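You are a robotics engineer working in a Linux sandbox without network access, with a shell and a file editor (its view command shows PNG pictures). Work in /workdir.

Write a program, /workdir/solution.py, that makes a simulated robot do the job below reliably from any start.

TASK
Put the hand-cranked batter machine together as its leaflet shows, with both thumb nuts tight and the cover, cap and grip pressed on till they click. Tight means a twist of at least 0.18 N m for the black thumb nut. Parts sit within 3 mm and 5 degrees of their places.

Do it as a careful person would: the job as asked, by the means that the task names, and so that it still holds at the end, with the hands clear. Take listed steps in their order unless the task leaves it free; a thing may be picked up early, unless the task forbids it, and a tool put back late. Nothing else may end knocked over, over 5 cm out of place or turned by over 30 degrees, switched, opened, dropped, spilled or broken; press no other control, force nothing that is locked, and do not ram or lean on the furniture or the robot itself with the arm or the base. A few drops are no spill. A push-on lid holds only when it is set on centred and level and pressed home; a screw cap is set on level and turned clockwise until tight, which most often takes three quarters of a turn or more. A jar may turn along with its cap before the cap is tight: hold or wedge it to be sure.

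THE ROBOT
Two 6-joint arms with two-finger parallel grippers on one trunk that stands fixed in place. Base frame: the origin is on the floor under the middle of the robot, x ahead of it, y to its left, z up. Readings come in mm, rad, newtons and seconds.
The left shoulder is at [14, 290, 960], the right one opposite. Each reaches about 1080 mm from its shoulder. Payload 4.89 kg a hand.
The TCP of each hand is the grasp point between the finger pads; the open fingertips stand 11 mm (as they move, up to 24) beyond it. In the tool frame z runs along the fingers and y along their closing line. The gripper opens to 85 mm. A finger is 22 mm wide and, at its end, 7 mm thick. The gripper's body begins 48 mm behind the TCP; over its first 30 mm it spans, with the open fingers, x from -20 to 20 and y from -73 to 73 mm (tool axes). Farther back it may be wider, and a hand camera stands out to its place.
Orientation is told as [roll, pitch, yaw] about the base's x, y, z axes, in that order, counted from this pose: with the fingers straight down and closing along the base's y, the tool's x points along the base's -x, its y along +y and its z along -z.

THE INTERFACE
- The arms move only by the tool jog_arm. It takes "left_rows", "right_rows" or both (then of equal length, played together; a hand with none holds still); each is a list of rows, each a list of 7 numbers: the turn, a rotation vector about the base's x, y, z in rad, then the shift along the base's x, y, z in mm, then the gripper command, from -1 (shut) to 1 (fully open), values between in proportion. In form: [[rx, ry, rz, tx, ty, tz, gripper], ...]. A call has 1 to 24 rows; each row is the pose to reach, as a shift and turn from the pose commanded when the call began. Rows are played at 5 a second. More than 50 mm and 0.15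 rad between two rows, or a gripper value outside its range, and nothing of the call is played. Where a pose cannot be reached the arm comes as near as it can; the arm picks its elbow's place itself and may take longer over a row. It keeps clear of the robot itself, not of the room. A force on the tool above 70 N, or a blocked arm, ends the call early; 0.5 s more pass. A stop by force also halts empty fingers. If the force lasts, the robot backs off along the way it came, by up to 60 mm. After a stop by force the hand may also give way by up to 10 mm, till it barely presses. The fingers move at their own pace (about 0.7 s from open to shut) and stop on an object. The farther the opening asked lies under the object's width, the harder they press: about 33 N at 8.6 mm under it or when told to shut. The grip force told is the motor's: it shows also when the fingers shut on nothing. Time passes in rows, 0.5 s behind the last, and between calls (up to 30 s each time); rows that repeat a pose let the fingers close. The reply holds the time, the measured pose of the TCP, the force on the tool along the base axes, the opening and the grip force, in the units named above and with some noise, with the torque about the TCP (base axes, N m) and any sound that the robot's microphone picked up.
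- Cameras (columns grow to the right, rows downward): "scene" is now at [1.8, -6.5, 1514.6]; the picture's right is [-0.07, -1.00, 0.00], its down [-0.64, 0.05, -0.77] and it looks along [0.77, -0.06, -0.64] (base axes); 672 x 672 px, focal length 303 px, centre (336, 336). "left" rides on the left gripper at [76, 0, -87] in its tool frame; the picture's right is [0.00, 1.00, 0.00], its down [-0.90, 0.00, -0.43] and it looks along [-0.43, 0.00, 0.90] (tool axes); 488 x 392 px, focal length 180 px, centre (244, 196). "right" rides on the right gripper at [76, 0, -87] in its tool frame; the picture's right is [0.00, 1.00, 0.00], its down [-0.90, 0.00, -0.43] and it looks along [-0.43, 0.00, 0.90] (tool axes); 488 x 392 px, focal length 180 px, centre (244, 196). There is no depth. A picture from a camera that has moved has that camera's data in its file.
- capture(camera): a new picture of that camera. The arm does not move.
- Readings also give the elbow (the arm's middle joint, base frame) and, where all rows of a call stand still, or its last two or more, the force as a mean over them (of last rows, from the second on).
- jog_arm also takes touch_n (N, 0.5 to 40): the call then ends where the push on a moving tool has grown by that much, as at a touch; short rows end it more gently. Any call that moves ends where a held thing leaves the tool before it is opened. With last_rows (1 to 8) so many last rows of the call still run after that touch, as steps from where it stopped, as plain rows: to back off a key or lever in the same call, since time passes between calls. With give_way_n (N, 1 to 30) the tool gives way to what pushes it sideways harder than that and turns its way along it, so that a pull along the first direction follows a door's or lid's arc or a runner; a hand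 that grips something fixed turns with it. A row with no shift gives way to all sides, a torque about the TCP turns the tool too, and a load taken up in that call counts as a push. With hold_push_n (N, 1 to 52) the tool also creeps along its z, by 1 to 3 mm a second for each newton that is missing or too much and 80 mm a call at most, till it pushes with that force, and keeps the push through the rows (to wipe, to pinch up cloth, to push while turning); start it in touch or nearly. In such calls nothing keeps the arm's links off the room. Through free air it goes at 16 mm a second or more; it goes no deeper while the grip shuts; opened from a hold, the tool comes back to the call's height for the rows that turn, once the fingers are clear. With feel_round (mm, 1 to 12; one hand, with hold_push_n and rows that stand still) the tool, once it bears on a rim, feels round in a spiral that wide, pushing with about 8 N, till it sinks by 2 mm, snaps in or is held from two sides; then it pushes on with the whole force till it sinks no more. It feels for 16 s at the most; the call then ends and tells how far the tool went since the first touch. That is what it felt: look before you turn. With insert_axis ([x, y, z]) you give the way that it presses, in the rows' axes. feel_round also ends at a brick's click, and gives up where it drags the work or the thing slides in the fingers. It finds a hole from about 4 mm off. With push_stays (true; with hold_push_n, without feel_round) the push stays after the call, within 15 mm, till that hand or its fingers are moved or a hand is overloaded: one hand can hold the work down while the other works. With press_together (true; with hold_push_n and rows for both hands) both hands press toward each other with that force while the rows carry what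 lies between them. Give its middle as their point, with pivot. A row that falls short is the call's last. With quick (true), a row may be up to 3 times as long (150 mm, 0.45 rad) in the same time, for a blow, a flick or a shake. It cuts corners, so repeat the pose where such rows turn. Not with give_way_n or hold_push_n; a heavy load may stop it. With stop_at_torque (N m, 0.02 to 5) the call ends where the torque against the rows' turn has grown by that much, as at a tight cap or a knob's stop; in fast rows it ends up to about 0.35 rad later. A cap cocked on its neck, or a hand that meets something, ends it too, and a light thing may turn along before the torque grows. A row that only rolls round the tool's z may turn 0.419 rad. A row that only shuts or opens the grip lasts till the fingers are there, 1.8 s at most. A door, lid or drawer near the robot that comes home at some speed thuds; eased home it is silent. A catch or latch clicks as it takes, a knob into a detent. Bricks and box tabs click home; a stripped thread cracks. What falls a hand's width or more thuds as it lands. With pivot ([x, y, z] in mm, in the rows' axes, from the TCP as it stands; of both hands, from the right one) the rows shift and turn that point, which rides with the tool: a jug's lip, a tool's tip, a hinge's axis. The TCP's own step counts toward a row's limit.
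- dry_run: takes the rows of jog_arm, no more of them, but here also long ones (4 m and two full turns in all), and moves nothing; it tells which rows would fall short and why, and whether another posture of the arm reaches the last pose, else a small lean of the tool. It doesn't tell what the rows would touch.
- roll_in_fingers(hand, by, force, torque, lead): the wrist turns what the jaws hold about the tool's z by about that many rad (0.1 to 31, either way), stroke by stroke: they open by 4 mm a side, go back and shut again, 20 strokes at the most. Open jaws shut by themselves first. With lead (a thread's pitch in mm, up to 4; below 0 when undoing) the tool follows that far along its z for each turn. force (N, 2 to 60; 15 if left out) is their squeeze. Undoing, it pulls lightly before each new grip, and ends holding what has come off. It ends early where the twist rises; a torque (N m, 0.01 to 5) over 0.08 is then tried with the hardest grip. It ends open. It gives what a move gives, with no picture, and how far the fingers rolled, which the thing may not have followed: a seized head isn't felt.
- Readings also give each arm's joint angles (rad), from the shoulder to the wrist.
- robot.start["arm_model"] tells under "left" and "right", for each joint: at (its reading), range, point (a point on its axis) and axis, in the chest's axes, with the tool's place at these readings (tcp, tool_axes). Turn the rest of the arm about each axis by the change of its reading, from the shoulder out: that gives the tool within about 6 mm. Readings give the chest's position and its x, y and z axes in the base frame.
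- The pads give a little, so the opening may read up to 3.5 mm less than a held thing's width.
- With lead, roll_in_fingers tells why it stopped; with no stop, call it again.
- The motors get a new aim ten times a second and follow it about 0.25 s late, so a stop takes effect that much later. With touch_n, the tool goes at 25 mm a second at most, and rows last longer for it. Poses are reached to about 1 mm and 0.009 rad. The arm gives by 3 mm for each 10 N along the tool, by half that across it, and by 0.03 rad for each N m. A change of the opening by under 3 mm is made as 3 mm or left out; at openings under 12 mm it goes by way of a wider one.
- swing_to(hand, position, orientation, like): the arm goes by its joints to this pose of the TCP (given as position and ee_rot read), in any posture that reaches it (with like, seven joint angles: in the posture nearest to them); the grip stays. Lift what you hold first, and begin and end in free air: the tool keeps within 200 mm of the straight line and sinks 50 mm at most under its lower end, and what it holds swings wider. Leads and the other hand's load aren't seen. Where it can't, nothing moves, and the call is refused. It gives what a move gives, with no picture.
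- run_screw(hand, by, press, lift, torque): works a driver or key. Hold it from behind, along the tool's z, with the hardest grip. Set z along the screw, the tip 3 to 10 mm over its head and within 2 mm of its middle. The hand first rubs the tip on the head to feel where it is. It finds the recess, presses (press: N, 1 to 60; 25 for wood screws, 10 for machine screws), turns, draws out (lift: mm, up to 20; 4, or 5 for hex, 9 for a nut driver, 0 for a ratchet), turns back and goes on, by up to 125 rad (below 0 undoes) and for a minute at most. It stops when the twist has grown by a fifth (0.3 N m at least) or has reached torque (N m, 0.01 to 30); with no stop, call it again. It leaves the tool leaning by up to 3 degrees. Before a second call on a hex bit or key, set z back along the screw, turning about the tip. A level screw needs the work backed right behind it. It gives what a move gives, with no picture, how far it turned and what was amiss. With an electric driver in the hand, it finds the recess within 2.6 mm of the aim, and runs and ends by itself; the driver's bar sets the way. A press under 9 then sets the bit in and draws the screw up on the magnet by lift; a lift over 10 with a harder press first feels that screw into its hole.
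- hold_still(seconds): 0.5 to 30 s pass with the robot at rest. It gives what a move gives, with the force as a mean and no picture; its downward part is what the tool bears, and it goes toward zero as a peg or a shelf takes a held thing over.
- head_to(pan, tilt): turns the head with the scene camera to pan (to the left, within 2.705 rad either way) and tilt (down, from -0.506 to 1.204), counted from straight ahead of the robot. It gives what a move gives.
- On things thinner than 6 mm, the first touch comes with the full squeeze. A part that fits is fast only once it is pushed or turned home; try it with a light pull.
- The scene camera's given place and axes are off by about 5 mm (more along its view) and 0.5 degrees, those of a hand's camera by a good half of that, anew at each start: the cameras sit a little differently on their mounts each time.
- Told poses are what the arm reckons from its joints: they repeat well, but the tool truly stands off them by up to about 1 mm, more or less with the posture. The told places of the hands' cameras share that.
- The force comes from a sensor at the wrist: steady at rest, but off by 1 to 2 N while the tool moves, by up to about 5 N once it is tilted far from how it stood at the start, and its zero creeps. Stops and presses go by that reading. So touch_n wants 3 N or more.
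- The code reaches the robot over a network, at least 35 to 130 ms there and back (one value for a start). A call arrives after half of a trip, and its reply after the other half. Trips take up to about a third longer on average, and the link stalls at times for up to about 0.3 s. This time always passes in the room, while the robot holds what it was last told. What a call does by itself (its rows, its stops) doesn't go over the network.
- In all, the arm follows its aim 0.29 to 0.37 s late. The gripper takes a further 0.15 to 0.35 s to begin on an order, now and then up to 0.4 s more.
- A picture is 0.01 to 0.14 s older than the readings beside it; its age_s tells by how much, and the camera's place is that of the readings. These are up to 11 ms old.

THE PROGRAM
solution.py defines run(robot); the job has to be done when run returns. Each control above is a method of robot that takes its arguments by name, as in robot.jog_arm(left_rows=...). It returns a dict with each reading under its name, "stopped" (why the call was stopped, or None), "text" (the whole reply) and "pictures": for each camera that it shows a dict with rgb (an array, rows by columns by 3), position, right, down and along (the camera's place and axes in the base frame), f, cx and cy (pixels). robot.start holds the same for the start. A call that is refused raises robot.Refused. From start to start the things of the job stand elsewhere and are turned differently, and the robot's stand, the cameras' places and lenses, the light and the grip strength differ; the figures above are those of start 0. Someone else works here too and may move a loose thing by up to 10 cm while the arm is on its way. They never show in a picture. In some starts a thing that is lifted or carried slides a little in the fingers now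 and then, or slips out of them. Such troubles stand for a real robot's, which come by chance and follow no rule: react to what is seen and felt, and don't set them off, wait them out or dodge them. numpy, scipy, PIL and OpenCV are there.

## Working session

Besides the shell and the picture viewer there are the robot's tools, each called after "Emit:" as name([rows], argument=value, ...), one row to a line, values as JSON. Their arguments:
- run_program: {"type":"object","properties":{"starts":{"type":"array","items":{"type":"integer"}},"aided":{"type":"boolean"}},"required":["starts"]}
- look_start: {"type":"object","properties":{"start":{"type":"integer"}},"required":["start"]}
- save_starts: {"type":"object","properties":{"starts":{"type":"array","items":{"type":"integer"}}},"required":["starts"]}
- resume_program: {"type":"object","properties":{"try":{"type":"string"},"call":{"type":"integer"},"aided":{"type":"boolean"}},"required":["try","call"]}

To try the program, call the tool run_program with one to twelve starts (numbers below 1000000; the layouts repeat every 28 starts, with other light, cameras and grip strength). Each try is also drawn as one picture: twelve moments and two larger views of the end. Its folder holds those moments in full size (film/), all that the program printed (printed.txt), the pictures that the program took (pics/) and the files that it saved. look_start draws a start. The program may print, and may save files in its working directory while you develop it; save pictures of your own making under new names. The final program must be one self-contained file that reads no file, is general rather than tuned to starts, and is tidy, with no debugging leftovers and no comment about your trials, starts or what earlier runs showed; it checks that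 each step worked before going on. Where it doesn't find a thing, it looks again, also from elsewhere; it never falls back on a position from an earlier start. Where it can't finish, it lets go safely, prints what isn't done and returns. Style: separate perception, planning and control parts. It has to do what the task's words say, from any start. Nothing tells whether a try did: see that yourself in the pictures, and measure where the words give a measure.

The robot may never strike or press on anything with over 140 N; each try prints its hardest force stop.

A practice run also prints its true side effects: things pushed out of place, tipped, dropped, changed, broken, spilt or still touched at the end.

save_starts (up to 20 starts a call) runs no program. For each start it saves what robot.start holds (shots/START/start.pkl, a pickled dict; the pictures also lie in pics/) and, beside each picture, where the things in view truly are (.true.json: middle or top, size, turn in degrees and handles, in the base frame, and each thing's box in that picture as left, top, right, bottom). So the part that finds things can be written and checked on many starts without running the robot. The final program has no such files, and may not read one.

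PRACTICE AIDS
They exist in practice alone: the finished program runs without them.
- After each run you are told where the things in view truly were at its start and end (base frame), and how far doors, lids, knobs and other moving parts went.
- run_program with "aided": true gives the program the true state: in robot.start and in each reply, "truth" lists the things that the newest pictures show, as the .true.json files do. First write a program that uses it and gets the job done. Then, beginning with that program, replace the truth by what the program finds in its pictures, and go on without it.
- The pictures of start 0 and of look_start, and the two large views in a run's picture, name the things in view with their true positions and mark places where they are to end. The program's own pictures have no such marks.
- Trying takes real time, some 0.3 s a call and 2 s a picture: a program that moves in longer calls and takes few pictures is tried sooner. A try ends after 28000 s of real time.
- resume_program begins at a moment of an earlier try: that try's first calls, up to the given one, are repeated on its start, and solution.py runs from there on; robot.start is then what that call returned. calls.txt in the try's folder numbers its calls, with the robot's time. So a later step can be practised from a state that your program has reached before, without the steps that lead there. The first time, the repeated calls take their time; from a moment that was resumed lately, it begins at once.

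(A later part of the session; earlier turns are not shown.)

```bash
cd /workdir && cat src/d_planning.py src/e_control.py
```

```text
# ======================================================================================
# Planning: the steps, the grasps, and the ways over the things on the table
# ======================================================================================

class Step(NamedTuple):
    """A step of the leaflet: a kind of part goes to an offset from the part of an earlier step."""
    name: str
    kind: str
    base: str
    offset: np.ndarray


STEPS = [
    Step("bowl", "bowl", "stand", pose(z=BASE_TOP)),
    Step("bridge", "bridge", "stand", pose(z=SHOULDER)),
    Step("left thumb nut", "nut", "bridge", pose(-POST_X, 0, PLATE)),
    Step("right thumb nut", "nut", "bridge", pose(POST_X, 0, PLATE)),
    Step("left beater", "beater", "bridge", pose(-SLOT_X, 0, PLATE)),
    Step("right beater", "beater", "bridge", pose(SLOT_X, 0, PLATE)),
    Step("left small gear", "small gear", "left beater", pose(z=COLLAR, yaw=np.pi)),
    Step("right small gear", "small gear", "right beater", pose(z=COLLAR)),
    Step("large gear", "large gear", "bridge", pose(z=PLATE)),
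    Step("cover", "cover", "bridge", pose(z=PLATE)),
    Step("crank", "crank", "large gear", pose(z=HUB_TOP)),
    Step("cap", "cap", "large gear", pose(0.3, 0, CAP_FOOT)),
    Step("grip", "grip", "crank", pose(CRANK_LENGTH, 0, CRANK_TOP)),
]


class Seat(NamedTuple):
    """How a kind of part goes in."""
    entry: float            # the height over its place at which it meets its seat
    rest: float = 0.0       # the height at which it rests until it is screwed or pressed home
    stand_off: float = 0.0  # the share of the camera's way to the seat that the hand goes for a look
    slack: float = 1.8      # how far above its rest it may stop and yet be in
    feel: float = 4.0       # how widely it may feel round without dragging its seat along


SEATS = {"bowl": Seat(8, stand_off=1.0), "bridge": Seat(22, stand_off=0.4), "nut": Seat(12, rest=7.5),
         "beater": Seat(BLADE), "small gear": Seat(20, slack=3.0), "large gear": Seat(15, stand_off=0.3),
         "cover": Seat(25, rest=1.3, stand_off=0.6), "crank": Seat(20, slack=3.5),
         "cap": Seat(11, rest=1.5, slack=3.0, feel=2.5), "grip": Seat(21, rest=3.0, slack=4.0, feel=2.0)}


class Pinch(NamedTuple):
    """A place to take a part by."""
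    width: float            # between the fingers
    tips: tuple             # where the fingers end, in the frame of its shape
    yaws: tuple = (0,)      # of the hand on the part, in degrees; each also turned by half a turn
    leans: tuple = (0,)     # in degrees; each either way
    flare: float = 0.0      # of the wall between the fingers, in degrees
    spare: bool = False     # it only serves to get the part out of a tight place, to a free one

    def holds(self):
        """The tool's poses in that frame; leaning fingers take the part nearer to their lower corner."""
        for yaw, flip, lean in itertools.product(self.yaws, (0, np.pi), np.unique(np.outer(self.leans, (DEG, -DEG)))):
            aside = np.clip(13 * np.sin(lean), -6, 6)
            yield (motion(self.tips + (11 - abs(aside)) * abs(np.sin(lean)) * UP, (self.flare * DEG, 0, 0))
                   @ tool_pose(0, 0, 0, yaw * DEG + flip, lean) @ pose(-aside, 0, -fingertip(self.width)))


def askew(width, tips, yaw=0):
    """Spare pinches, straight and askew, on a light part that the closing fingers square up."""
    return [Pinch(width, tips, yaws, (0, 15, 30, 42, 52), spare=True) for yaws in ((yaw,), (yaw - 20, yaw + 20))]


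# The surest pinch comes first.
PINCHES = {
    "bowl": [Pinch(4, (0, -77, 69), flare=4.5)],
    "bridge": [Pinch(74, (0, 0, -5), leans=(0, 10)), Pinch(74, (0, 0, 1.5))],
    "nut": [Pinch(27.5, (0, 0, 4)), Pinch(27.5, (0, 0, 7.5)), Pinch(27.5, (0, 0, 3), leans=(10, 20, 35)),
            Pinch(27.5, (0, 0, 3), (0, 5, 10), (28, 42, 52), spare=True)],
    "beater": [Pinch(10, (0, 0, 5.5), (0, 90), (0, 10, 20, 30))],
    "small gear": [Pinch(31, (0, 0, 2), tuple(range(10, 180, 20)), (0, 10, 20, 35)),
                   Pinch(31, (0, 0, 5.5), tuple(range(10, 180, 20)), (5, 15, 28, 42, 52), spare=True)],
    "large gear": [Pinch(10, (0, 0, 30), (0, 90), (0, 10, 25))],
    "cover": [Pinch(68.5, (0, 0, 8), (0, 12, -12), (0, 15)), Pinch(68.5, (0, 0, 14), (0, 24, -24), (0, 15, 25)),
              *(Pinch(42, (x, 0, 10), leans=(0, 15, 25)) for x in (-SLOT_X - 2, SLOT_X + 2)),
              *askew(68.5, (0, 0, 12)), *askew(42, (-SLOT_X - 2, 0, 12)), *askew(42, (SLOT_X + 2, 0, 12))],
    "crank": [Pinch(15, (25, 0, 1.5), leans=(0, 10, 20)), Pinch(24, (0, 0, 1.5), (0, 15, -15), (0, 10, 20)),
              Pinch(8, (CRANK_LENGTH, 0, 11), (0, 30, 60, 90, 120, 150), (0, 15)),
              Pinch(15, (25, 0, 1.5), leans=(35, 50), spare=True),
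              Pinch(24, (0, 0, 1.5), (0, 18, -18), (30, 39, 55), spare=True),
              Pinch(8, (CRANK_LENGTH, 0, 13), tuple(range(0, 180, 15)), (30, 45), spare=True)],
    "cap": [Pinch(19, (0, 0, 2.5), leans=(0, 10, 20, 28, 40)),
            Pinch(19, (0, 0, 2.5), (0, 5, 10), (34, 43, 52), spare=True)],
    "grip": [Pinch(25, (0, 0, 14), leans=(0, 15, 25)), Pinch(25, (0, 0, 14), (0, 5, 10), (35, 50), spare=True)],
    "fallen beater": [Pinch(10, (81, 0, 2), leans=(47, 52)), Pinch(10, (81, 0, 2), leans=(0, 12)),
                      Pinch(10, (81, 0, 2), leans=(24, 33)), Pinch(40, (0, 0, 1), leans=(0, 15, 30)),
                      *askew(14, (45, 0, 2)), *askew(10, (81, 0, 2)), *askew(22, (61.5, 0, 2))],
    "fallen grip": [Pinch(25, (6.5, 0, 2), leans=(0, 15, 24, 33, 42)), *askew(25, (6.5, 0, 2)),
                    *askew(36.5, (0, 0, 2), 90)],
    "fallen small gear": [Pinch(31, (0, 0, 3), leans=(0, 22, 38, 52)), *askew(12, (0, 0, 12), 90)],
    "fallen large gear": [Pinch(58.5, (-7, 0, 17), leans=(30, 39, 52, 60)), *askew(58.5, (0, 0, 15))],
    **{shape: [Pinch(8, (13, 27 * side, 2), leans=(38, 52)), *askew(9, (0, -5 * side, 4), 90)]
       for shape, side in CRANK_EDGES.items()},
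    "upturned nut": [Pinch(27.5, (0, 0, 2), leans=(0, 12, 22, 38, 52)), *askew(27.5, (0, 0, 2))],
    "upturned grip": [Pinch(25, (0, 0, 2), leans=(0, 12, 22, 38, 52)), *askew(25, (0, 0, 2))],
    "upturned cap": [Pinch(19, (0, 0, 2), leans=(0, 12, 22, 38, 52)), *askew(19, (0, 0, 2))],
}
PINCHES |= {f"fallen {kind}": PINCHES[f"upturned {kind}"] + askew(height, (0, 0, 2), 90)
            for kind, height in (("nut", 17), ("cap", 14))}
PINCHES["half fallen grip"] = PINCHES["upturned grip"]
QUARTER_TURNED = {"upturned nut": "fallen nut", "fallen nut": "nut", "upturned cap": "fallen cap", "fallen cap": "cap",
                  "fallen small gear": "small gear", "fallen large gear": "large gear about to settle",
                  "upturned grip": "fallen grip", "half fallen grip": "fallen grip",
                  **dict.fromkeys(CRANK_EDGES, "crank")}
SIDES = {"left": 1, "right": -1}
LONGEST_STRETCH, WIDEST_ROLL = 805.0, 2.9
REST_PLACE = np.array([520.0, 400.0, 1030.0])


def rest_pose(side):
    return tool_pose(*REST_PLACE * (1, SIDES[side], 1))


def survey_poses(round_number):
    """Places from which to look over the table; each round looks from somewhere else."""
    shift, sideways, yaw = [(0, 0, 0), (-70, -60, 0.5), (-20, 70, -0.5)][round_number]
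    return [(side, tool_pose(x + shift, y + sideways, 1030, yaw)) for side, x, y in
            (("right", 780, -150), ("right", 880, -350), ("left", 800, 20), ("left", 780, 200))]


class Posture:
    """The arm behind a tool pose: its heading, stretch and last joint's roll, and its wrist's links."""

    def __init__(self, side, tool):
        shoulder = np.array([60, 420 * SIDES[side], 960])
        wrist = carry(tool, (0, 0, -242))
        x, y, _ = wrist - shoulder
        self.heading = np.arctan2(y, x) + SIDES[side] * np.arcsin(min(1, 134 / np.hypot(x, y)))
        across = pose(yaw=self.heading)[:3, 1]
        link = unit(np.cross(tool[:3, 2], across))
        corner = wrist - 100 * link
        forearm = corner + 134 * SIDES[side] * across
        self.stretch = np.linalg.norm(forearm - shoulder)
        self.roll = abs(np.arctan2(link @ tool[:3, 1], -link @ tool[:3, 0]))
        self.links = np.linspace([wrist, corner, forearm], [corner, forearm, 0.7 * forearm + 0.3 * shoulder],
                                 4).reshape(-1, 3)
        from_resting_hand = np.minimum(np.r_[self.links, [tool[:3, 3]]] - REST_PLACE * (1, -SIDES[side], 1),
                                       (np.inf, np.inf, 0))
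        self.reachable = (300 < self.stretch < LONGEST_STRETCH and self.roll < WIDEST_ROLL
                          and abs(tool[:3, 2] @ across) < 0.8 and np.linalg.norm(from_resting_hand, axis=1).min() > 150)


@functools.lru_cache
def hand_spheres(width):
    """Points on the gripper and its camera, and spheres that fill its body: rows of x, y, z and radius."""
    points = [(x, *point) for half, corners in hand_links(width) for x in (-half, 0, half)
              for point in along_outline(cv2.convexHull(np.float32(corners))[:, 0], 8)]
    for low, high in (((66, -14, -118), (101, 14, -83)), ((-55, -16, -120), (-32, 16, -82))):
        points += itertools.product(*np.linspace(low, high, 4).T)
    return np.array([(*point, 0) for point in points] + [(0, 0, z, 40) for z in range(-220, -99, 20)])


@functools.lru_cache
def surface(kind):
    points = np.array([(*point, z) for z, _, _, outlines in SHAPES[kind] for point in along_outline(outlines[0], 8)])
    return points[np.unique(points // 8, axis=0, return_index=True)[1]]


class Hand(NamedTuple):
    """A hand as the planner sees it: its opening, and the surface of its load in the tool frame."""
    side: str
    width: float
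    load: np.ndarray = np.zeros((0, 3))


class Terrain:
    """The things on the table as solid down to it, with the distance to them from all places above it."""

    CELL, HEIGHT = np.array([4.0, 4.0, 2.0]), 300.0
    ORIGIN = np.r_[WORK_AREA[0], TABLE]

    def __init__(self, parts):
        ground = np.full(((WORK_AREA[1] - WORK_AREA[0] + [120, 0]) / self.CELL[:2]).astype(int), -1, np.float32)
        lines = [(carry(part.pose, np.c_[line, np.full(len(line), z)]) - self.ORIGIN) / self.CELL
                 for part in parts for z, _, _, outlines in SHAPES[part.kind] for line in outlines]
        for line in sorted(lines, key=lambda line: line[:, 2].max()):
            cv2.fillPoly(ground, [np.round(line[:, 1::-1]).astype(np.int32)], float(line[:, 2].max()) + 0.5)
        free = np.arange(self.HEIGHT / self.CELL[2]) > ground[..., None]
        self.space = ndimage.distance_transform_edt(free, sampling=self.CELL)

    def spheres(self, hand, tool):
        own, links = hand_spheres(round(hand.width)), Posture(hand.side, tool).links
        return (np.r_[carry(tool, np.r_[own[:, :3], hand.load]), links],
                np.r_[own[:, 3], np.zeros(len(hand.load)), np.full(len(links), 55)])

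    def gaps(self, points):
        index = np.clip(np.round((points - self.ORIGIN) / self.CELL), 0, np.array(self.space.shape) - 1).astype(int)
        return self.space[tuple(index.T)] + np.maximum(points[:, 2] - TABLE - self.HEIGHT, 0)

    def room(self, hand, tool):
        """The least distance from the hand and its wrist to any thing; only the fingertips may near the table."""
        points, radii = self.spheres(hand, tool)
        margins = np.maximum(0.1 * np.linalg.norm(points - tool[:3, 3], axis=1) - 4, 0.5)
        return float((self.gaps(points) - radii).min()) if np.all(points[:, 2] - radii > TABLE + margins) else 0.0

    def free_poses(self, shape, near, wanted_room=55):
        """For each yaw, a part's pose well inside the table's edges, with room about it and near another pose."""
        places = np.array(list(itertools.product(range(670, 830, 15), range(-380, 290, 15), [TABLE])))
        poses = []
        for yaw in (np.arange(90, 271, 15) if "fallen" in shape else np.arange(0, 360, 15)) * DEG:
            points = places[:, None] + carry(pose(yaw=yaw), surface(shape))
            room = self.gaps(points.reshape(-1, 3)).reshape(len(places), -1).min(1) * (points[..., 0].min(1) > 600)
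            best = np.argmax(np.minimum(room, wanted_room) - 0.08 * np.linalg.norm(places - near[:3, 3], axis=1))
            if room[best] > 8:
                poses.append(pose(*places[best], yaw) @ RESTING[shape])
        return poses

    def lifted(self, hand, tool, margin=25.0):
        """The pose raised until it has a margin to all things and to the table."""
        points, radii = self.spheres(hand, tool)
        lift = max(0.0, TABLE + margin - points[:, 2].min())
        while (self.gaps(points + lift * UP) - radii).min() < margin:
            lift += 4
        return raised(tool, lift)

    def route(self, hand, start, end):
        """Poses that lead from above the start to above the end, bowed towards the robot if need be; or None."""
        yaws, leans = [], []
        for tool in (start, end):
            heading = Posture(hand.side, tool).heading
            yaws.append(heading + wrap(yaw_of(tool @ FINGERS_DOWN) - heading))
            leans.append(inverse(pose(*tool[:3, 3], yaws[-1])) @ tool)
        for margin, bow in itertools.product((25, 14), (0, 60, 130, 220)):
            shares = np.linspace(0, 1, 2 + int(max((distance(start, end) + 3 * bow) / 15, np.ptp(yaws) / 0.12)))
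            line = [pose(-bow * np.sin(np.pi * share)) @ motion(between(start, end, share)[:3, 3])
                    @ pose(yaw=np.interp(share, (0, 1), yaws)) @ between(*leans, share) for share in shares]
            heights = np.array([self.lifted(hand, tool, margin)[2, 3] for tool in line])
            heights = np.minimum(np.maximum.accumulate(heights), np.maximum.accumulate(heights[::-1])[::-1])
            route = [at_height(tool, height) for tool, height in zip(line, ndimage.maximum_filter1d(heights, 3))]
            in_reach = [Posture(hand.side, tool).reachable for tool in route[1:]]
            if in_reach[-1] and in_reach == sorted(in_reach):      # it may start out of bounds, but never leaves them
                return route
        return None


class Grasp(NamedTuple):
    """The hand as it comes down, the part's pose, the tool's pose in the part's frame, and the width there."""
    hand: Hand
    frame: np.ndarray
    hold: np.ndarray
    width: float


def awkwardness(terrain, hand, tool, lift):
    """The cost of a pose from which the hand must be able to look down and to rise; infinite where it can't."""
    lean = tilt_of(tool @ FINGERS_DOWN)
    if lean > 70 * DEG or (tool @ NOMINAL_MOUNT - tool)[2, 3] < 15:
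        return np.inf
    low, high = Posture(hand.side, tool), Posture(hand.side, raised(tool, lift))
    if not (low.reachable and high.reachable) or low.roll > WIDEST_ROLL - 0.1:
        return np.inf
    room = terrain.room(hand, tool)
    if room < 3:
        return np.inf
    return (0.01 * max(0, 25 - room) ** 2 + max(0, 9 - room) + 0.5 * low.roll + max(0, high.stretch - 740) / 25
            + 4 * lean + 10 * max(0, lean - 0.9))


def plan_setting(terrain, hand, kind, hold, goals, leeway=0.0):
    """The cost and the pose of the goal in which a part is best set down, with room to let go.

    A leeway allows for a hold that has turned out a little different from the planned one.
    """
    hand = Hand(hand.side, min(WIDE_OPEN, hand.width + 14))
    if not goals or SEATS[kind].rest and not Posture(hand.side, tool_pose(*raised(goals[0], 90)[:3, 3])).reachable:
        return np.inf, None
    clear = leeway + (8 if goals[0][2, 3] < TABLE + BASE_TOP - 1 else 20)
    lift = SEATS[kind].entry + 30 - 7 * leeway
    return min(((awkwardness(terrain, hand, raised(goal @ hold, clear), lift), goal) for goal in goals),
               key=lambda way: way[0])


def plan_look(terrain, hand, kind, hold, goal):
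    """The tool's pose for a look at the seat, past the part in the hand."""
    over = terrain.lifted(hand, goal @ hold)
    for share in np.linspace(SEATS[kind].stand_off, 0, 6):
        tool = terrain.lifted(hand, pose(*share * (goal - over @ NOMINAL_MOUNT)[:2, 3]) @ over)
        if Posture(hand.side, raised(tool, 20)).stretch < LONGEST_STRETCH - 15:
            return tool
    return over


def plan_close_look(things, part):
    """The side and the pose of the hand that gets its camera lowest over a part, keeping within the work area."""
    terrain, ways = Terrain(things), []
    x, y = np.clip(part.corners().mean(0)[:2], WORK_AREA[0] + (0, 110), WORK_AREA[1] - 110)
    for side, yaw, short in itertools.product(SIDES, np.arange(0, 360, 30) * DEG, (0, 50, 100, 200)):
        tool = tool_pose(x - short, y, TABLE + 70, yaw) @ pose(-NOMINAL_MOUNT[0, 3])
        tool = terrain.lifted(Hand(side, WIDE_OPEN), tool)
        posture = Posture(side, at_height(tool, max(tool[2, 3], TABLE + 240)))
        if posture.reachable:
            ways.append((tool[2, 3] + 2 * short + 15 * posture.roll + 0.05 * posture.stretch, side, tool))
    return min(ways, key=lambda way: way[0])[1:]


def grasp_options(terrain, surroundings, tools, part, goals):
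    """The grasps that take a part from among its surroundings and set it in a goal: cost, grasp and goal."""
    shape, found = part.shape(), False
    for rank, pinch in enumerate(PINCHES[shape]):
        if pinch.spare and (found or any(goal[2, 3] > TABLE + SHOULDER for goal in goals)):
            return
        for side, hold in itertools.product(tools, inverse(RESTING[shape]) @ list(pinch.holds())):
            setting_cost, goal = plan_setting(terrain, Hand(side, pinch.width), part.kind, hold, goals)
            if setting_cost == np.inf:
                continue
            for frame, slack in itertools.product(like_poses(shape, part.pose), (24, 14)):
                hand, tool = Hand(side, min(WIDE_OPEN, pinch.width + slack)), frame @ hold
                cost = (setting_cost + awkwardness(surroundings, hand, tool, BLADE + 30 if part.base else 60)
                        + distance(tools[side], tool) / 400 + 0.6 * angle_between(tools[side], tool))
                if cost < np.inf:
                    found = True
                    yield cost + 2 * rank - slack / 10, Grasp(hand, frame, hold, pinch.width), goal


def plan_grasp(others, tools, part, goals):
    """The best grasp that takes a part to one of the goals, or None; tools tells where each hand is now."""
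    terrain = Terrain(others)
    surroundings = Terrain([other for other in others if other is not part.base]) if part.base else terrain
    for _, grasp, goal in sorted(grasp_options(terrain, surroundings, tools, part, goals), key=lambda way: way[0])[:40]:
        loaded = Hand(grasp.hand.side, grasp.width, carry(inverse(grasp.hold), surface(part.kind)))
        if terrain.route(loaded, grasp.frame @ grasp.hold, goal @ grasp.hold):
            note("plan", part.shape(), grasp.hand[:2], fmt(grasp.frame @ grasp.hold @ FINGERS_DOWN), "room %.0f cost %.1f set" % (surroundings.room(grasp.hand, grasp.frame @ grasp.hold), _), fmt(goal @ grasp.hold @ FINGERS_DOWN))
            return grasp
    return None


def plan_detour(others, tools, part, goals):
    """The poses on a free place by way of which a part has to go if it can't go straight to the goals; or None.

    A small part that has landed wrongly gets a quarter turn towards upright, where there is room for that.
    """
    def leads_on(frame):
        return part.at(frame).shape() in QUARTER_TURNED or all(
            any(grasp_options(terrain, terrain, tools, part.at(swung(frame, frame, skew)), goals))
            for skew in (-0.12, 0.12))

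    terrain, shape = Terrain(others), part.shape()
    if shape not in QUARTER_TURNED and plan_grasp(others, tools, part, goals):
        return None
    wishes = (part.pose, 110), (part.pose, 55), (pose(750, -300, TABLE), 30), (pose(750, 200, TABLE), 30)
    for next_shape, wish in itertools.product(filter(None, (QUARTER_TURNED.get(shape), shape)), wishes):
        detour = list(filter(leads_on, terrain.free_poses(next_shape, *wish)))
        if detour and plan_grasp(others, tools, part, detour):
            return detour
    return None


def plan_putting_down(terrain, hand, part, hold):
    """A pose on a free place for a held part: as it lay before, or else as it hangs from the upright hand."""
    def hanging(frame):
        frame = tool_pose(*part.at(frame).corners().mean(0), yaw_of(frame @ hold @ FINGERS_DOWN)) @ inverse(hold)
        return raised(frame, TABLE - part.at(frame).corners()[:, 2].min())

    frames = terrain.free_poses(part.shape(), part.pose, 110) or [part.pose]
    cost, frame = plan_setting(terrain, hand, part.kind, hold, frames)
    return frame if cost < np.inf else plan_setting(terrain, hand, part.kind, hold, list(map(hanging, frames)))[1]


# ======================================================================================
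# Control: one arm's moves
# ======================================================================================

class Mishap(Exception):
    """Something went wrong that another try may put right."""


class Arm:
    """One arm with its gripper and camera, and the part that it holds."""

    ROWS, TURN_STEP, ROLL_STEP = 24, 0.14, 0.41
    GIVE = np.array([0.15, 0.15, 0.45])     # mm for each newton

    def __init__(self, robot, side):
        self.robot, self.side = robot, side
        self.mounts, self.offsets = [], np.zeros((0, 7))
        self.opening = WIDE_OPEN
        self.part, self.hold = None, None
        self.clicked, self.pops = False, 0
        self.read(robot.start)
        self.aim, self.readings = self.pose, 1

    def read(self, reply):
        self.pose = motion(reply[f"{self.side}_position"],
                           Rotation.from_euler("xyz", reply[f"{self.side}_ee_rot"]).as_rotvec()) @ FINGERS_DOWN
        self.width, self.force = reply[f"{self.side}_width"], np.array(reply[f"{self.side}_force"])
        self.roll_range = reply.get(f"{self.side} joints allow a turn about the tool's z of", (0.0, 0.0))
        self.clicked |= any(sound in str(reply.get("heard")) for sound in ("snap", "click"))
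        self.pops += str(reply.get("heard")).count("pop")

    def hand(self, opening=None):
        if self.part:
            return Hand(self.side, self.width, carry(inverse(self.hold), surface(self.part.kind)))
        return Hand(self.side, self.opening if opening is None else opening)

    def play(self, poses, **options):
        """Plays poses as rows; tells whether they all ran.

        Rows count from the commanded pose, which is kept track of as the aim: each reading lies a little
        off it, so it is averaged over them, and taken anew when a call ends elsewhere.
        """
        grip = float(np.clip(2 * self.opening / WIDE_OPEN - 1, -1, 1))
        for first in range(0, len(poses), self.ROWS):
            batch = poses[first:first + self.ROWS]
            rows = [np.r_[turn_between(self.aim, each), (each - self.aim)[:3, 3], grip].tolist() for each in batch]
            if not self.jog(rows, batch[-1], **options):
                return False
        return True

    def jog(self, rows, end, **options):
        reply = self.robot.jog_arm(**{f"{self.side}_rows": rows}, **options)
        self.read(reply)
        elsewhere = reply["stopped"] or "hold_push_n" in options or distance(end, self.pose) > 2.5
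        self.readings = 1 if elsewhere else min(self.readings + 1, 8)
        self.aim = between(end, self.pose, 1 / self.readings)
        if self.part and self.width < self.opening + 1.2:
            self.let_go()
            raise Mishap("it slipped out of the fingers")
        return not reply["stopped"]

    def move(self, *waypoints, step=40.0, settle=1, **options):
        """Goes through the waypoints at an even pace of this step a row."""
        points = [self.aim, *waypoints]
        times = np.cumsum([0] + [max(distance(a, b) / step, angle_between(a, b) / self.TURN_STEP, 1e-6)
                                 for a, b in zip(points, points[1:])])
        stations = np.interp(np.linspace(0, times[-1], int(np.ceil(times[-1])) + 1)[1:-1], times, range(len(points)))
        poses = [between(points[int(station)], points[int(station) + 1], station % 1) for station in stations]
        return self.play(poses + [points[-1]] * (1 + settle), **options)

    def rise(self, height):
        return self.move(raised(self.aim, height), step=15.0)

    def touch(self, end, force=5.0, step=2.0):
        """Goes towards a pose until it touches something; tells whether it did."""
        return not self.move(end, step=step, settle=0, touch_n=force)

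    def open_to(self, opening):
        self.opening = min(opening, WIDE_OPEN)
        self.play([self.aim])

    def grab(self, part, hold, width):
        """Shuts the fingers as far as a firm grip needs; tells whether they hold something of this width."""
        self.open_to(max(0.0, width - 10))
        if abs(self.width - width) < 2.5:
            self.part, self.hold = part, hold
        return self.part is not None

    def let_go(self):
        self.part = None
        self.open_to(self.width + 14)

    def push(self, force, *waypoints, **options):
        """Pushes down with a force, on the spot or through waypoints, and eases off."""
        self.move(self.aim, *waypoints, settle=3, hold_push_n=force, insert_axis=[0, 0, -1], **options)
        if np.linalg.norm(self.force) > 2.5:
            self.aim = motion(-self.GIVE * self.force) @ self.pose
            self.move(self.pose)

    def tug(self):
        """Pulls lightly upwards; tells whether that was resisted."""
        start = self.pose
        return self.touch(raised(start, 6), step=1.5) and distance(start, self.pose) < 2.5

    def draw_up(self, height):
        """Lifts the held part, or lets go of it if it is stuck."""
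        if self.touch(raised(self.aim, height), force=12.0, step=5.0):
            self.let_go()
            self.rise(35)
            raise Mishap("it is stuck")

    def load_pose(self):
        return self.pose @ inverse(self.hold)

    def roll(self, angle, sink=0.0, **options):
        """Rolls the upright hand clockwise, as seen from above, while it sinks."""
        shares = np.linspace(0, 1, int(abs(angle) / self.ROLL_STEP) + 2)[1:]
        rows = [[0.0, 0.0, -angle * share, 0.0, 0.0, -sink * share, 2 * self.opening / WIDE_OPEN - 1]
                for share in shares]
        return self.jog(np.array(rows).tolist(), raised(swung(self.aim, self.aim, -angle), -sink), **options)

    def twist(self, angle, lead, torque):
        """Turns what is between the fingers, stroke by stroke; tells whether the torque was reached."""
        reply = self.robot.roll_in_fingers(hand=self.side, by=angle, lead=lead, torque=torque)
        self.read(reply)
        self.aim, self.readings, self.opening = self.pose, 1, self.width
        return "torque asked for" in str(reply["stopped"])

    def pose_in(self, picture):
        """The tool's pose for a picture.

        The camera's told place is steadier than the arm's readings, but it stands off them by one shift in the
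        room and another on the hand; both are fitted to all pictures so far.
        """
        camera = np.eye(4)
        camera[:3] = np.c_[picture["right"], picture["down"], picture["along"], picture["position"]]
        tool = camera @ inverse(NOMINAL_MOUNT)
        self.offsets = np.r_[self.offsets, np.c_[np.eye(3), tool[:3, :3], (self.pose - tool)[:3, 3]]]
        shifts = np.linalg.lstsq(self.offsets[:, :6], self.offsets[:, 6], rcond=0.05)[0]
        return motion(self.offsets[-3:, :6] @ shifts) @ tool

    def look(self, calibrate=False):
        """A new view; with the fingers wide open it can also show how the camera sits on the hand."""
        picture = self.robot.capture(camera=self.side)["pictures"][self.side]
        if calibrate:
            self.mounts.append(find_mount(picture))
        return View(picture, self.pose_in(picture), max(self.mounts, key=lambda found: found[1])[0], self.width)
```

```bash
cd /workdir && ls runs | tail -14; ls runs/053_start273; cat runs/053_start273/printed.txt; cat w/t62.py; cat w/t58.py; cat w/dev.py; cat w/build.py
```

```text
052_start270
052_start281
053_start271
053_start272
053_start273
053_start274
053_start275
053_start276
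053_start277
053_start278
053_start279
053_start280
053_start282
053_start290
calls.txt
film
film.png
pics
printed.txt
solution.py
left beater: the hand can't set it in as it is held
left beater: it isn't where it was
left beater: it isn't where it was
left beater: it isn't where it was
left beater: it isn't where it was
left beater: it isn't where it was
left beater: it isn't where it was
left beater: it isn't where it was
Stopped: the left beater failed 8 times
Not done: left beater, right beater, left small gear, right small gear, large gear, cover, crank, cap, grip
__name__='x';exec(open('w/t58.py').read())
def listing(run,lo,hi):
    out=[]
    for f in sorted(glob.glob(f'runs/{run}/pics/*t.png')):
        n,s=os.path.basename(f)[:-4].split('_');n=int(n)
        if lo<=n<=hi: print(n,s,fmt(told_tool(pic(run,n,s))@FINGERS_DOWN));out.append((n,f))
    return out
def sheet(L,cols=3):
    W=Image.new('RGB',(488*cols,392*-(-len(L)//cols)))
    for i,(n,f) in enumerate(L):
        im=Image.open(f).convert('RGB');ImageDraw.Draw(im).text((3,3),str(n),fill=(255,255,0));W.paste(im,(i%cols*488,i//cols*392))
    W.save('w/a.png')
if len(sys.argv)>3:
    L=listing(sys.argv[1],int(sys.argv[2]),int(sys.argv[3]));sheet(L[:6])
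exec(open('w/dev.py').read())
def pic(run,n,s='right'):
    j=json.load(open(f'runs/{run}/pics/{n:03d}_{s}.json'));j['rgb']=np.array(Image.open(f'runs/{run}/pics/{n:03d}_{s}.png').convert('RGB'));return j
if __name__=='__main__':
    run='051_start253';p=pic(run,4);print({k:v for k,v in p.items() if k!='rgb'})
    M=find_mount(p)[0];ims=[]
    V=lambda n,w:View(pic(run,n),told_tool(pic(run,n)),M,w)
    for n,w,T in ((304,85,pose(798,-376,740,-93*DEG)),(308,68.5,pose(798,-376,740,-93*DEG)),(311,68.5,None),(328,85,pose(791,-32,874,-110*DEG)),(351,29,pose(791,-32,874,-110*DEG)),(379,50,pose(791,-32,874,-110*DEG)),(408,50,pose(791,-32,874,-110*DEG))):
        v=V(n,w)
        if T is None: T=v.tool@inverse(hold)
        f,q=locate(v,Part('cover',T),[],3.0,np.arange(-6,7,2)*DEG);hold=inverse(f)@v.tool;print(n,fmt(f),round(q,2))
        ims.append(overlay(v,Part('cover',f),size=360,label=str(n)))
    W=Image.new('RGB',(1440,720))
    for i,im in enumerate(ims): W.paste(im,(i%4*360,i//4*360))
    W.save('w/a.png')
import sys,glob,pickle,time,json,os
sys.path.insert(0,'/workdir/w')
from PIL import Image,ImageDraw
from vt import ld,tile
note=print
for _f in sorted(glob.glob('/workdir/src/[a-e]*.py')): exec(compile(open(_f).read(),_f,'exec'))
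np.set_printoptions(precision=2,suppress=True,linewidth=170)
def told_tool(p):
    C=np.eye(4);C[:3]=np.c_[p['right'],p['down'],p['along'],p['position']];return C@inverse(NOMINAL_MOUNT)
def overlay(view,part,others=(),size=480,label='',pad=8):
    e=Edges(view,part,others,most=3000);px=e.pixels(part.pose)
    if not len(px): px=np.array([[0,0],[487,391]])
    c=(px.min(0)+px.max(0))/2;h=(px.max(0)-px.min(0)).max()/2+pad;s=size/2/h
    M=np.array([[s,0,size/2-c[0]*s],[0,s,size/2-c[1]*s]])
    im=Image.fromarray(cv2.warpAffine((np.clip(view.rgb*.65,0,1)**.8*255).astype('u1'),M,(size,size),flags=cv2.INTER_CUBIC));d=ImageDraw.Draw(im)
    for p,k in zip(px,e.contrast.any(1)):
        x,y=M@[*p,1];d.point((round(x),round(y)),fill=(0,255,255) if k else (255,0,255))
    d.text((2,2),label,fill=(255,255,0));return im
def fmt(T): return '%.2f %.2f %.2f yaw %.2f tilt %.2f'%(*T[:3,3],yaw_of(T)/DEG,tilt_of(T)/DEG)
def load(run):
    log,fits=pickle.load(open(sorted(glob.glob(f'/workdir/runs/{run}*'))[0]+'/log.pkl','rb'))
    for n,k,r in log:
        for p in r.get('pictures',{}).values(): p['rgb']=cv2.imdecode(p['rgb'],1)
    return log,fits
def shots(log):
    out=[];last=None
    for i,(n,k,r) in enumerate(log):
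        if 'left_position' in r:last=r
        if n=='capture': c=k['camera'];out.append(dict(i=i,side=c,pic=r['pictures'][c],width=last.get(c+'_width'),truth=r.get('truth'),last=last))
    return out
KINDS={'batter machine stand':'stand','enamel batter bowl':'bowl','gear bridge':'bridge','paddle beater':'beater','small gear':'small gear','large gear':'large gear','crank arm':'crank','black thumb nut':'nut','gear cover':'cover','red hub cap':'cap','wooden crank grip':'grip','beater holder':'holder'}
def true_parts(things):
    out=[]
    for t in things:
        k=KINDS.get(t['name'])
        if not k:continue
        T=pose(*t['centre'][:2],t['foot_top_z'][0]+(92 if k=='beater' else 0),t['yaw']*DEG)@pose(-25.5 if k=='crank' else 0)
        if not any(p.kind==k and distance(p.pose,T)<3 for p in out):out.append(Part(k,T))
    return out
def surveys(pat='runs/01[34]_*'):
    for d in sorted(glob.glob(pat)):
        S=shots(load(d[5:])[0]);things=sum((s['truth'] for s in S),[])
        M={s['side']:find_mount(s['pic'])[0] for s in S[:2]}
        yield d[9:],[View(s['pic'],told_tool(s['pic']),M[s['side']],85) for s in S],true_parts(things),things
def moment(run,n,_c={}):
    """view, parts, arm state at capture n"""
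    if run not in _c:_c[run]=load(run)
    log,fits=_c[run];S=dict(f for f in fits if not isinstance(f[0],tuple))[n];name,kw,r=log[n];side=kw['camera'];a=S['arms'][side]
    v=View(r['pictures'][side],told_tool(r['pictures'][side]),max(a['mounts'],key=lambda m:m[1])[0],a['width'])
    return v,[Part(k,T) for k,T,b in S['parts']],a
"""build.py dev [extra.py] | final | resume RUN STEPNAME [extra.py]"""
import sys,glob,re,pickle,base64
src=''.join(open(f).read() for f in sorted(glob.glob('/workdir/src/[a-f]*.py')))
mode=sys.argv[1];extra=''.join(open(f).read() for f in sys.argv[2:] if f.endswith('.py'))
if mode=='final': src=''.join(l for l in src.splitlines(True) if not l.lstrip().startswith('note('))
else:
    src+=open('/workdir/w/logwrap.py').read()
    if mode=='resume':
        d=sorted(glob.glob(f'/workdir/runs/{sys.argv[2]}*'))[0];log,fits=pickle.load(open(d+'/log.pkl','rb'))
        key,S=[f for f in fits if isinstance(f[0],tuple) and f[0][1]==sys.argv[3]][int(sys.argv[4])-1]
        n=max(int(l[1:].split()[0]) for l in open(d+'/calls_log.txt') if l[0]=='#' and 'capture' not in l and int(l[1:].split()[0])<=key[2])
        src+='_BASE=%d\n_RESUME=%r\n'%(n,base64.b64encode(pickle.dumps(S)));print('resume',d[9:],'call',n)
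    src+=extra
open('/workdir/solution.py','w').write(src);compile(src,'s','exec')
```

```bash
cd /workdir && cat src/a_geometry.py
```

```text
"""Puts the hand-cranked batter machine together as its leaflet shows.

Lengths are in mm, angles in rad and forces in N. A pose is a 4 x 4 matrix in the base frame.
The parts of the file: geometry, perception, planning, control and the job itself.
"""
import functools
import itertools
from typing import NamedTuple

import cv2
import numpy as np
from scipy import ndimage
from scipy.spatial.transform import Rotation

# ======================================================================================
# Geometry: poses, and the shapes of the parts and of the hand
# ======================================================================================

DEG = np.pi / 180
UP = np.array([0.0, 0.0, 1.0])


def pose(x=0.0, y=0.0, z=0.0, yaw=0.0):
    c, s = np.cos(yaw), np.sin(yaw)
    return np.array([[c, -s, 0, x], [s, c, 0, y], [0, 0, 1, z], [0, 0, 0, 1.0]])


def motion(shift=(0, 0, 0), turn=(0, 0, 0)):
    result = np.eye(4)
    result[:3, :3] = Rotation.from_rotvec(turn).as_matrix()
    result[:3, 3] = shift
    return result


def inverse(frame):
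    return np.linalg.inv(frame)


def carry(frame, points):
    return np.asarray(points, float) @ frame[:3, :3].T + frame[:3, 3]


def raised(frame, height):
    return pose(z=height) @ frame


def at_height(frame, height):
    return raised(frame, height - frame[2, 3])


def swung(frame, centre, angle):
    """The frame turned about the vertical through the centre's origin."""
    return motion(centre[:3, 3], angle * UP) @ motion(-centre[:3, 3]) @ frame


def turn_between(start, end):
    return Rotation.from_matrix(end[:3, :3] @ start[:3, :3].T).as_rotvec()


def angle_between(start, end):
    return float(np.linalg.norm(turn_between(start, end)))


def between(start, end, share):
    frame = motion(turn=share * turn_between(start, end)) @ start
    frame[:3, 3] = start[:3, 3] + share * (end - start)[:3, 3]
    return frame


def distance(first, second):
    return float(np.linalg.norm(first[:3, 3] - second[:3, 3]))


def yaw_of(frame):
    return float(np.arctan2(frame[1, 0], frame[0, 0]))


def tilt_of(frame):
    return float(np.arccos(np.clip(frame[2, 2], -1, 1)))


def wrap(angle, period=2 * np.pi):
    return (angle + period / 2) % period - period / 2


def unit(vectors):
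    return vectors / (np.linalg.norm(vectors, axis=-1, keepdims=True) + 1e-12)


def arc(radius, x=0.0, y=0.0, first=0.0, last=352.5, count=48):
    angles = np.linspace(first, last, count) * DEG
    return np.c_[x + radius * np.cos(angles), y + radius * np.sin(angles)]


def mirrored(quarter):
    """A whole outline from its first quadrant."""
    half = np.r_[quarter, quarter[::-1] * [-1, 1]]
    return np.r_[half, -half]


def oblong(length, width, corner=0.0, x=0.0):
    return mirrored(arc(corner, length / 2 - corner, width / 2 - corner, 0, 90, 4)) + [x, 0]


def cog(teeth, flank):
    """A gear's outline, with a tooth on the x axis; the flank lists (radius, half thickness)."""
    tooth = [(r, -np.arcsin(h / r)) for r, h in flank] + [(r, np.arcsin(h / r)) for r, h in flank[::-1]]
    return np.array([[r * np.cos(a + 2 * np.pi * k / teeth), r * np.sin(a + 2 * np.pi * k / teeth)]
                     for k in range(teeth) for r, a in tooth])


def prism(colour, low, high, *outlines, step=0.5):
    """Slices (height, colour, is a top face, outlines) of a solid with upright walls."""
    heights = np.linspace(low, high, int(np.ceil((high - low) / step)) + 1)
    return [(z, colour, z == heights[-1], outlines) for z in heights]


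def turned(colour, profile, x=0.0, step=0.5, flat_top=True, section=arc):
    """Slices of a solid whose profile lists (height, radius)."""
    heights, radii = np.array(profile, float).T
    levels = np.linspace(heights[0], heights[-1], int(np.ceil((heights[-1] - heights[0]) / step)) + 1)
    return [(z, colour, flat_top and z == levels[-1], (section(np.interp(z, heights, radii)) + [x, 0],))
            for z in levels]


def laid_down(slices, frame):
    """The level slices of a small solid that lies in this pose, with its y axis level."""
    sides = [np.array(sorted(outline[outline[:, 1] >= 0].tolist())).T for _, _, _, (outline,) in slices]
    result = []
    for level in np.arange(0.25, 56, 0.5):
        rim = []
        for (z, colour, _, _), side in zip(slices, sides):
            x = (level - frame[2, 3] - z * frame[2, 2]) / frame[2, 0]
            y = np.interp(x, *side, left=0, right=0)
            rim.append((y > 0 and colour, carry(frame, (x, y, z))[:2]))
        for colour, stretch in itertools.groupby(rim, key=lambda point: point[0]):
            half = np.array([point for _, point in stretch])
            if colour:
                result.append((level, colour, False, (np.r_[half, half[::-1] * [1, -1]],)))
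    return result


def square(half):
    return oblong(2 * half, 2 * half)


def both_sides(solid, x):
    return solid(x) + solid(-x)


TABLE = 740.0
WORK_AREA = np.array([[540.0, -580.0], [1120.0, 460.0]])
POST_X, SLOT_X, CRANK_LENGTH = 104.0, 40.5, 54.0
BASE_TOP, SHOULDER, STUD_TOP = 16.0, 124.0, 146.0
PLATE, COLLAR, HEAD_TOP, BLADE, HOLDER_TOP = 10.0, 3.0, 23.0, 92.0, 104.0
HUB_TOP, CRANK_TOP, CAP_FOOT, REST_TOP = 29.3, 9.0, 40.5, 12.0
LEAFLET_LEAN, CRANK_DROOP = 30 * DEG, 2 * DEG

KEYHOLE = mirrored(np.r_[arc(7.25, 0, 0, 0, 56.5, 8), [[4, 22]]])
BRIDGE_OUTLINE = mirrored(np.r_[arc(16, POST_X, 0, 0, 90, 7), [[64.8, 16]], arc(22, 43, 15, 30, 90, 3)])
COVER_OUTLINE = mirrored(np.r_[arc(21, SLOT_X, 0, 0, 90, 12), arc(34.3, 0, 0, 37.8, 90, 12)])
CRANK_OUTLINE = np.r_[arc(12, 0, 0, 38.7, 321.3, 36), arc(9, CRANK_LENGTH, 0, -123.6, 123.6, 28)]


def beater(blade_colour):
    """Slices of a beater; its blade shines white when it lies flat."""
    return (turned(blade_colour, [(-BLADE, 11), (-79, 20), (-42, 20), (-30.5, 4)], step=1, flat_top=False,
                   section=lambda half: oblong(4.6, 2 * half))
            + turned("steel", [(-30, 3.5), (-10.5, 3.5), (-10, 7), (-0.5, 7)], step=1, flat_top=False)
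            + turned("steel", [(0.1, 11), (COLLAR, 11)])
            + turned("steel", [(COLLAR, 5), (HEAD_TOP - 2, 5)], flat_top=False, section=square)
            + turned("bevel", [(HEAD_TOP - 1.9, 5), (HEAD_TOP, 3.8)], section=square))


# Each shape stands on z = 0, but for the beater, which hangs from the underside of its collar.
SHAPES = {
    "stand": prism("green", 0, BASE_TOP, oblong(244, 132, 30))
    + prism("steel", BASE_TOP, 21, arc(51.3), arc(47.3))
    + both_sides(lambda x: turned("steel", [(BASE_TOP, 12), (19, 8)], x)
                 + turned("mirror", [(19.5, 8), (SHOULDER - 1, 8)], x, step=1.5, flat_top=False)
                 + turned("steel", [(SHOULDER - 0.5, 8), (SHOULDER, 8)], x)
                 + turned("steel", [(SHOULDER, 4), (STUD_TOP - 1.5, 4), (STUD_TOP, 3)], x), POST_X),
    "bowl": turned("cream", [(0, 45), (6, 45), (20, 65), (40, 75), (65, 80), (88, 81)], step=2, flat_top=False)
    + prism("red", 89.5, 91.5, arc(83, count=120, last=357), arc(79.5, count=120, last=357))[:-1],
    "bridge": prism("green", 0, PLATE, BRIDGE_OUTLINE, KEYHOLE + [SLOT_X, 0], KEYHOLE - [SLOT_X, 0],
                    arc(4.5, POST_X), arc(4.5, -POST_X))
    + turned("steel", [(PLATE, 4), (19.5, 4), (21, 3)]),
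    "nut": turned("black", [(0, 13.1), (14, 13.1), (16, 10.6), (17, 5)], flat_top=False),
    "holder": prism("wood", 0, 8, oblong(144, 84), step=1)
    + both_sides(lambda x: prism("wood", 8, 94, oblong(8, 60, x=x), step=1), 61)
    + prism("wood", 94, HOLDER_TOP, oblong(128, 64, 6), KEYHOLE + [SLOT_X, 0], KEYHOLE - [SLOT_X, 0]),
    "beater": beater("steel"),
    "small gear": prism("gold", 0, 12, cog(9, [(9.6, 1.8), (13, 1.7), (16, 0.5)]), square(5.3)),
    "large gear": prism("red", 0, 12, cog(18, [(23.2, 1.9), (26.5, 1.7), (29.5, 0.6)]))
    + turned("red", [(12, 9), (HUB_TOP, 9)])
    + turned("steel", [(HUB_TOP, 5), (37, 5), (38.5, 4)], section=square)
    + turned("steel", [(38.5, 3.5), (47.5, 3.5), (49, 2.5)]),
    "cover": prism("clear", 0, 27.5, COVER_OUTLINE, arc(10)),
    "crank": prism("steel", 0, CRANK_TOP, CRANK_OUTLINE, square(5.3))
    + turned("steel", [(CRANK_TOP, 4), (28.5, 4), (30, 3)], CRANK_LENGTH),
    "cap": turned("red", [(0, 9.1), (10, 9.1), (13, 6.8), (14, 3)], flat_top=False),
    "grip": turned("brown", [(0, 9), (4, 9), (8, 8.5), (18, 12), (25, 13), (31, 11.5), (35, 7), (36, 3)],
                   flat_top=False),
    "rest": prism("wood", 0, REST_TOP, oblong(100, 12), oblong(12, 84, x=56), oblong(12, 84, x=-56), step=1),
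    "leaflet": [(z, "table", False, (oblong(420, 8) + [0, 4 + z * np.tan(LEAFLET_LEAN)],)) for z in range(0, 266, 5)],
}


def crank_on_edge(side):
    """Slices of the crank as it lies on one of its edges, with the pin towards x."""
    outline = np.c_[[-4.5, 4.5, 4.5, 25, 25, 4.5, 4.5, -4.5], [-38, -38, 23.5, 23.5, 30.5, 30.5, 35, 35]]
    return (prism("steel", 3, 7, oblong(9, 69))[:-1] + prism("steel", 7, 12, outline * [1, side])[:-1]
            + prism("steel", 12, 18, oblong(9, 69) - [0, 3 * side])[:-1]
            + prism("steel", 18, 23.5, oblong(9, 15) - [0, 27 * side])[:-1])


# The poses in which parts come to rest: upright, fallen over with the top towards x, or on their heads.
CRANK_EDGES = {"fallen crank": 1, "other way fallen crank": -1}
RESTING = {kind: pose() for kind in SHAPES} | {
    "fallen beater": motion((60, 0, 11), (0, 84.6 * DEG, 0)), "fallen grip": motion((-18, 0, 9), (0, 80.3 * DEG, 0)),
    "fallen nut": motion((-8, 0, 13.7), (0, np.pi / 2, 0)), "upturned nut": motion((0, 0, 17), (0, np.pi, 0)),
    "fallen cap": motion((-6.5, 0, 9.6), (0, np.pi / 2, 0)), "upturned cap": motion((0, 0, 14), (0, np.pi, 0)),
    "half fallen grip": motion((-16.4, 0, 31), (0, 139 * DEG, 0)), "upturned grip": motion((0, 0, 36), (0, np.pi, 0)),
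    "fallen small gear": motion((-6, 0, 15.3), (0, np.pi / 2, 0)),
    "fallen large gear": motion((-4.9, 0, 30.5), (0, 126 * DEG, 0)),
    "large gear about to settle": motion((0, 0, 16.9), (0, 35 * DEG, 0))}
RESTING |= {shape: motion((-4.5, -27 * side, 12), (0, np.pi / 2, 0)) @ pose(yaw=86.8 * DEG * side)
            for shape, side in CRANK_EDGES.items()}
SHAPES |= {shape: crank_on_edge(side) for shape, side in CRANK_EDGES.items()}
SHAPES["fallen small gear"] = laid_down(prism("gold", 0, 12, arc(15.3)), RESTING["fallen small gear"])
SHAPES["large gear about to settle"] = SHAPES["large gear"]
SHAPES["fallen large gear"] = laid_down([(z, colour, False, (arc(27.5),) if z < 12.1 else outlines)
                                         for z, colour, _, outlines in SHAPES["large gear"] if z >= 2],
                                        RESTING["fallen large gear"])
SHAPES["half fallen grip"] = laid_down(SHAPES["grip"], RESTING["half fallen grip"])
SHAPES["fallen beater"] = laid_down(beater("white"), RESTING["fallen beater"])
SHAPES |= {f"fallen {kind}": laid_down(SHAPES[kind], RESTING[f"fallen {kind}"]) for kind in ("grip", "nut", "cap")}
SHAPES |= {f"upturned {kind}": [(SHAPES[kind][-1][0] - z, *rest) for z, *rest in SHAPES[kind][::-1]]
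           for kind in ("grip", "nut", "cap")}
CORNERS = {kind: np.concatenate([np.c_[line, np.full(len(line), z)] for z, _, _, lines in slices for line in lines])
           for kind, slices in SHAPES.items()}
ROUND = ("bowl", "nut", "cap", "grip", "upturned nut", "upturned cap", "upturned grip")


def like_poses(kind, frame):
    """The poses that are as good as this one: for a round part, any turn about its axis."""
    return [frame @ pose(yaw=turn * DEG) for turn in range(0, 360, 15 if kind in ROUND else 360)]


class Part:
    """A thing with its pose, and the thing that it rides on, if that is not the table."""

    def __init__(self, kind, frame, base=None):
        self.kind, self.pose, self.base = kind, frame, base
        self.handled = False

    def at(self, frame):
        return Part(self.kind, frame)

    def shape(self):
        """The name of its shape as it stands or lies."""
        shapes = [shape for shape in RESTING if shape.endswith(self.kind)]
        return max(shapes, key=lambda shape: RESTING[shape][2, :3] @ self.pose[2, :3])

    def resting_pose(self):
        """The pose that it takes when it is let go of on the table."""
        resting = RESTING[self.shape()]
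        frame = self.pose @ inverse(resting)
        return pose(*frame[:2, 3], TABLE, yaw_of(frame)) @ resting

    def corners(self):
        return carry(self.pose, CORNERS[self.kind])


FINGERS_DOWN = np.diag([-1.0, 1.0, -1.0, 1.0])


def tool_pose(x, y, z, yaw=0.0, lean=0.0):
    """Fingers down; a lean about the closing line swings them away from the camera's side."""
    return pose(x, y, z, yaw) @ motion(turn=(0, -lean, 0)) @ FINGERS_DOWN


WIDE_OPEN = 85.0


def finger_shift(width):
    """How far a finger stands (along the tool's y and z) from where it is when wide open."""
    across = width / 2 - 42.5
    return np.array([across, np.sqrt(57.1 ** 2 - (37.6 + across) ** 2) - 43.0])


def fingertip(width):
    return 11.3 + finger_shift(width)[1]


def hand_links(width):
    """The gripper as convex plates: (half extent along the tool's x, corners in its y and z)."""
    shift = finger_shift(width)
    swing = np.arctan2(43.0 + shift[1], 37.6 + shift[0]) - np.arctan2(43.0, 37.6)
    knee = [30.6, -83.2] + pose(yaw=swing)[:2, :2] @ [31.5, -3.8]

    def link(radius, *joints):
        return np.concatenate([arc(radius, *joint, 0, 315, 8) for joint in joints])

    inner, outer = shift + [50.3, -33.7], shift + [68.2, -39.7]
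    finger = [(11.0, shift + [[42.5, -26.5], [50, -26.5], [50, 11.3], [42.5, 11.3]]),
              (7.5, shift + [[50, -34], [56, -34], [56, -2], [50, 2]]),
              (7.5, link(6.5, inner, outer)),
              (19.5, link(6.5, inner, (12.7, -76.7))),
              (13.5, link(6.5, outer, knee))]
    palm = (20.0, np.array([[-16, -48], [16, -48], [38, -62], [38, -80], [-38, -80], [-38, -62.0]]))
    return [palm] + [(half, corners * [side, 1]) for half, corners in finger for side in (1, -1)]
```

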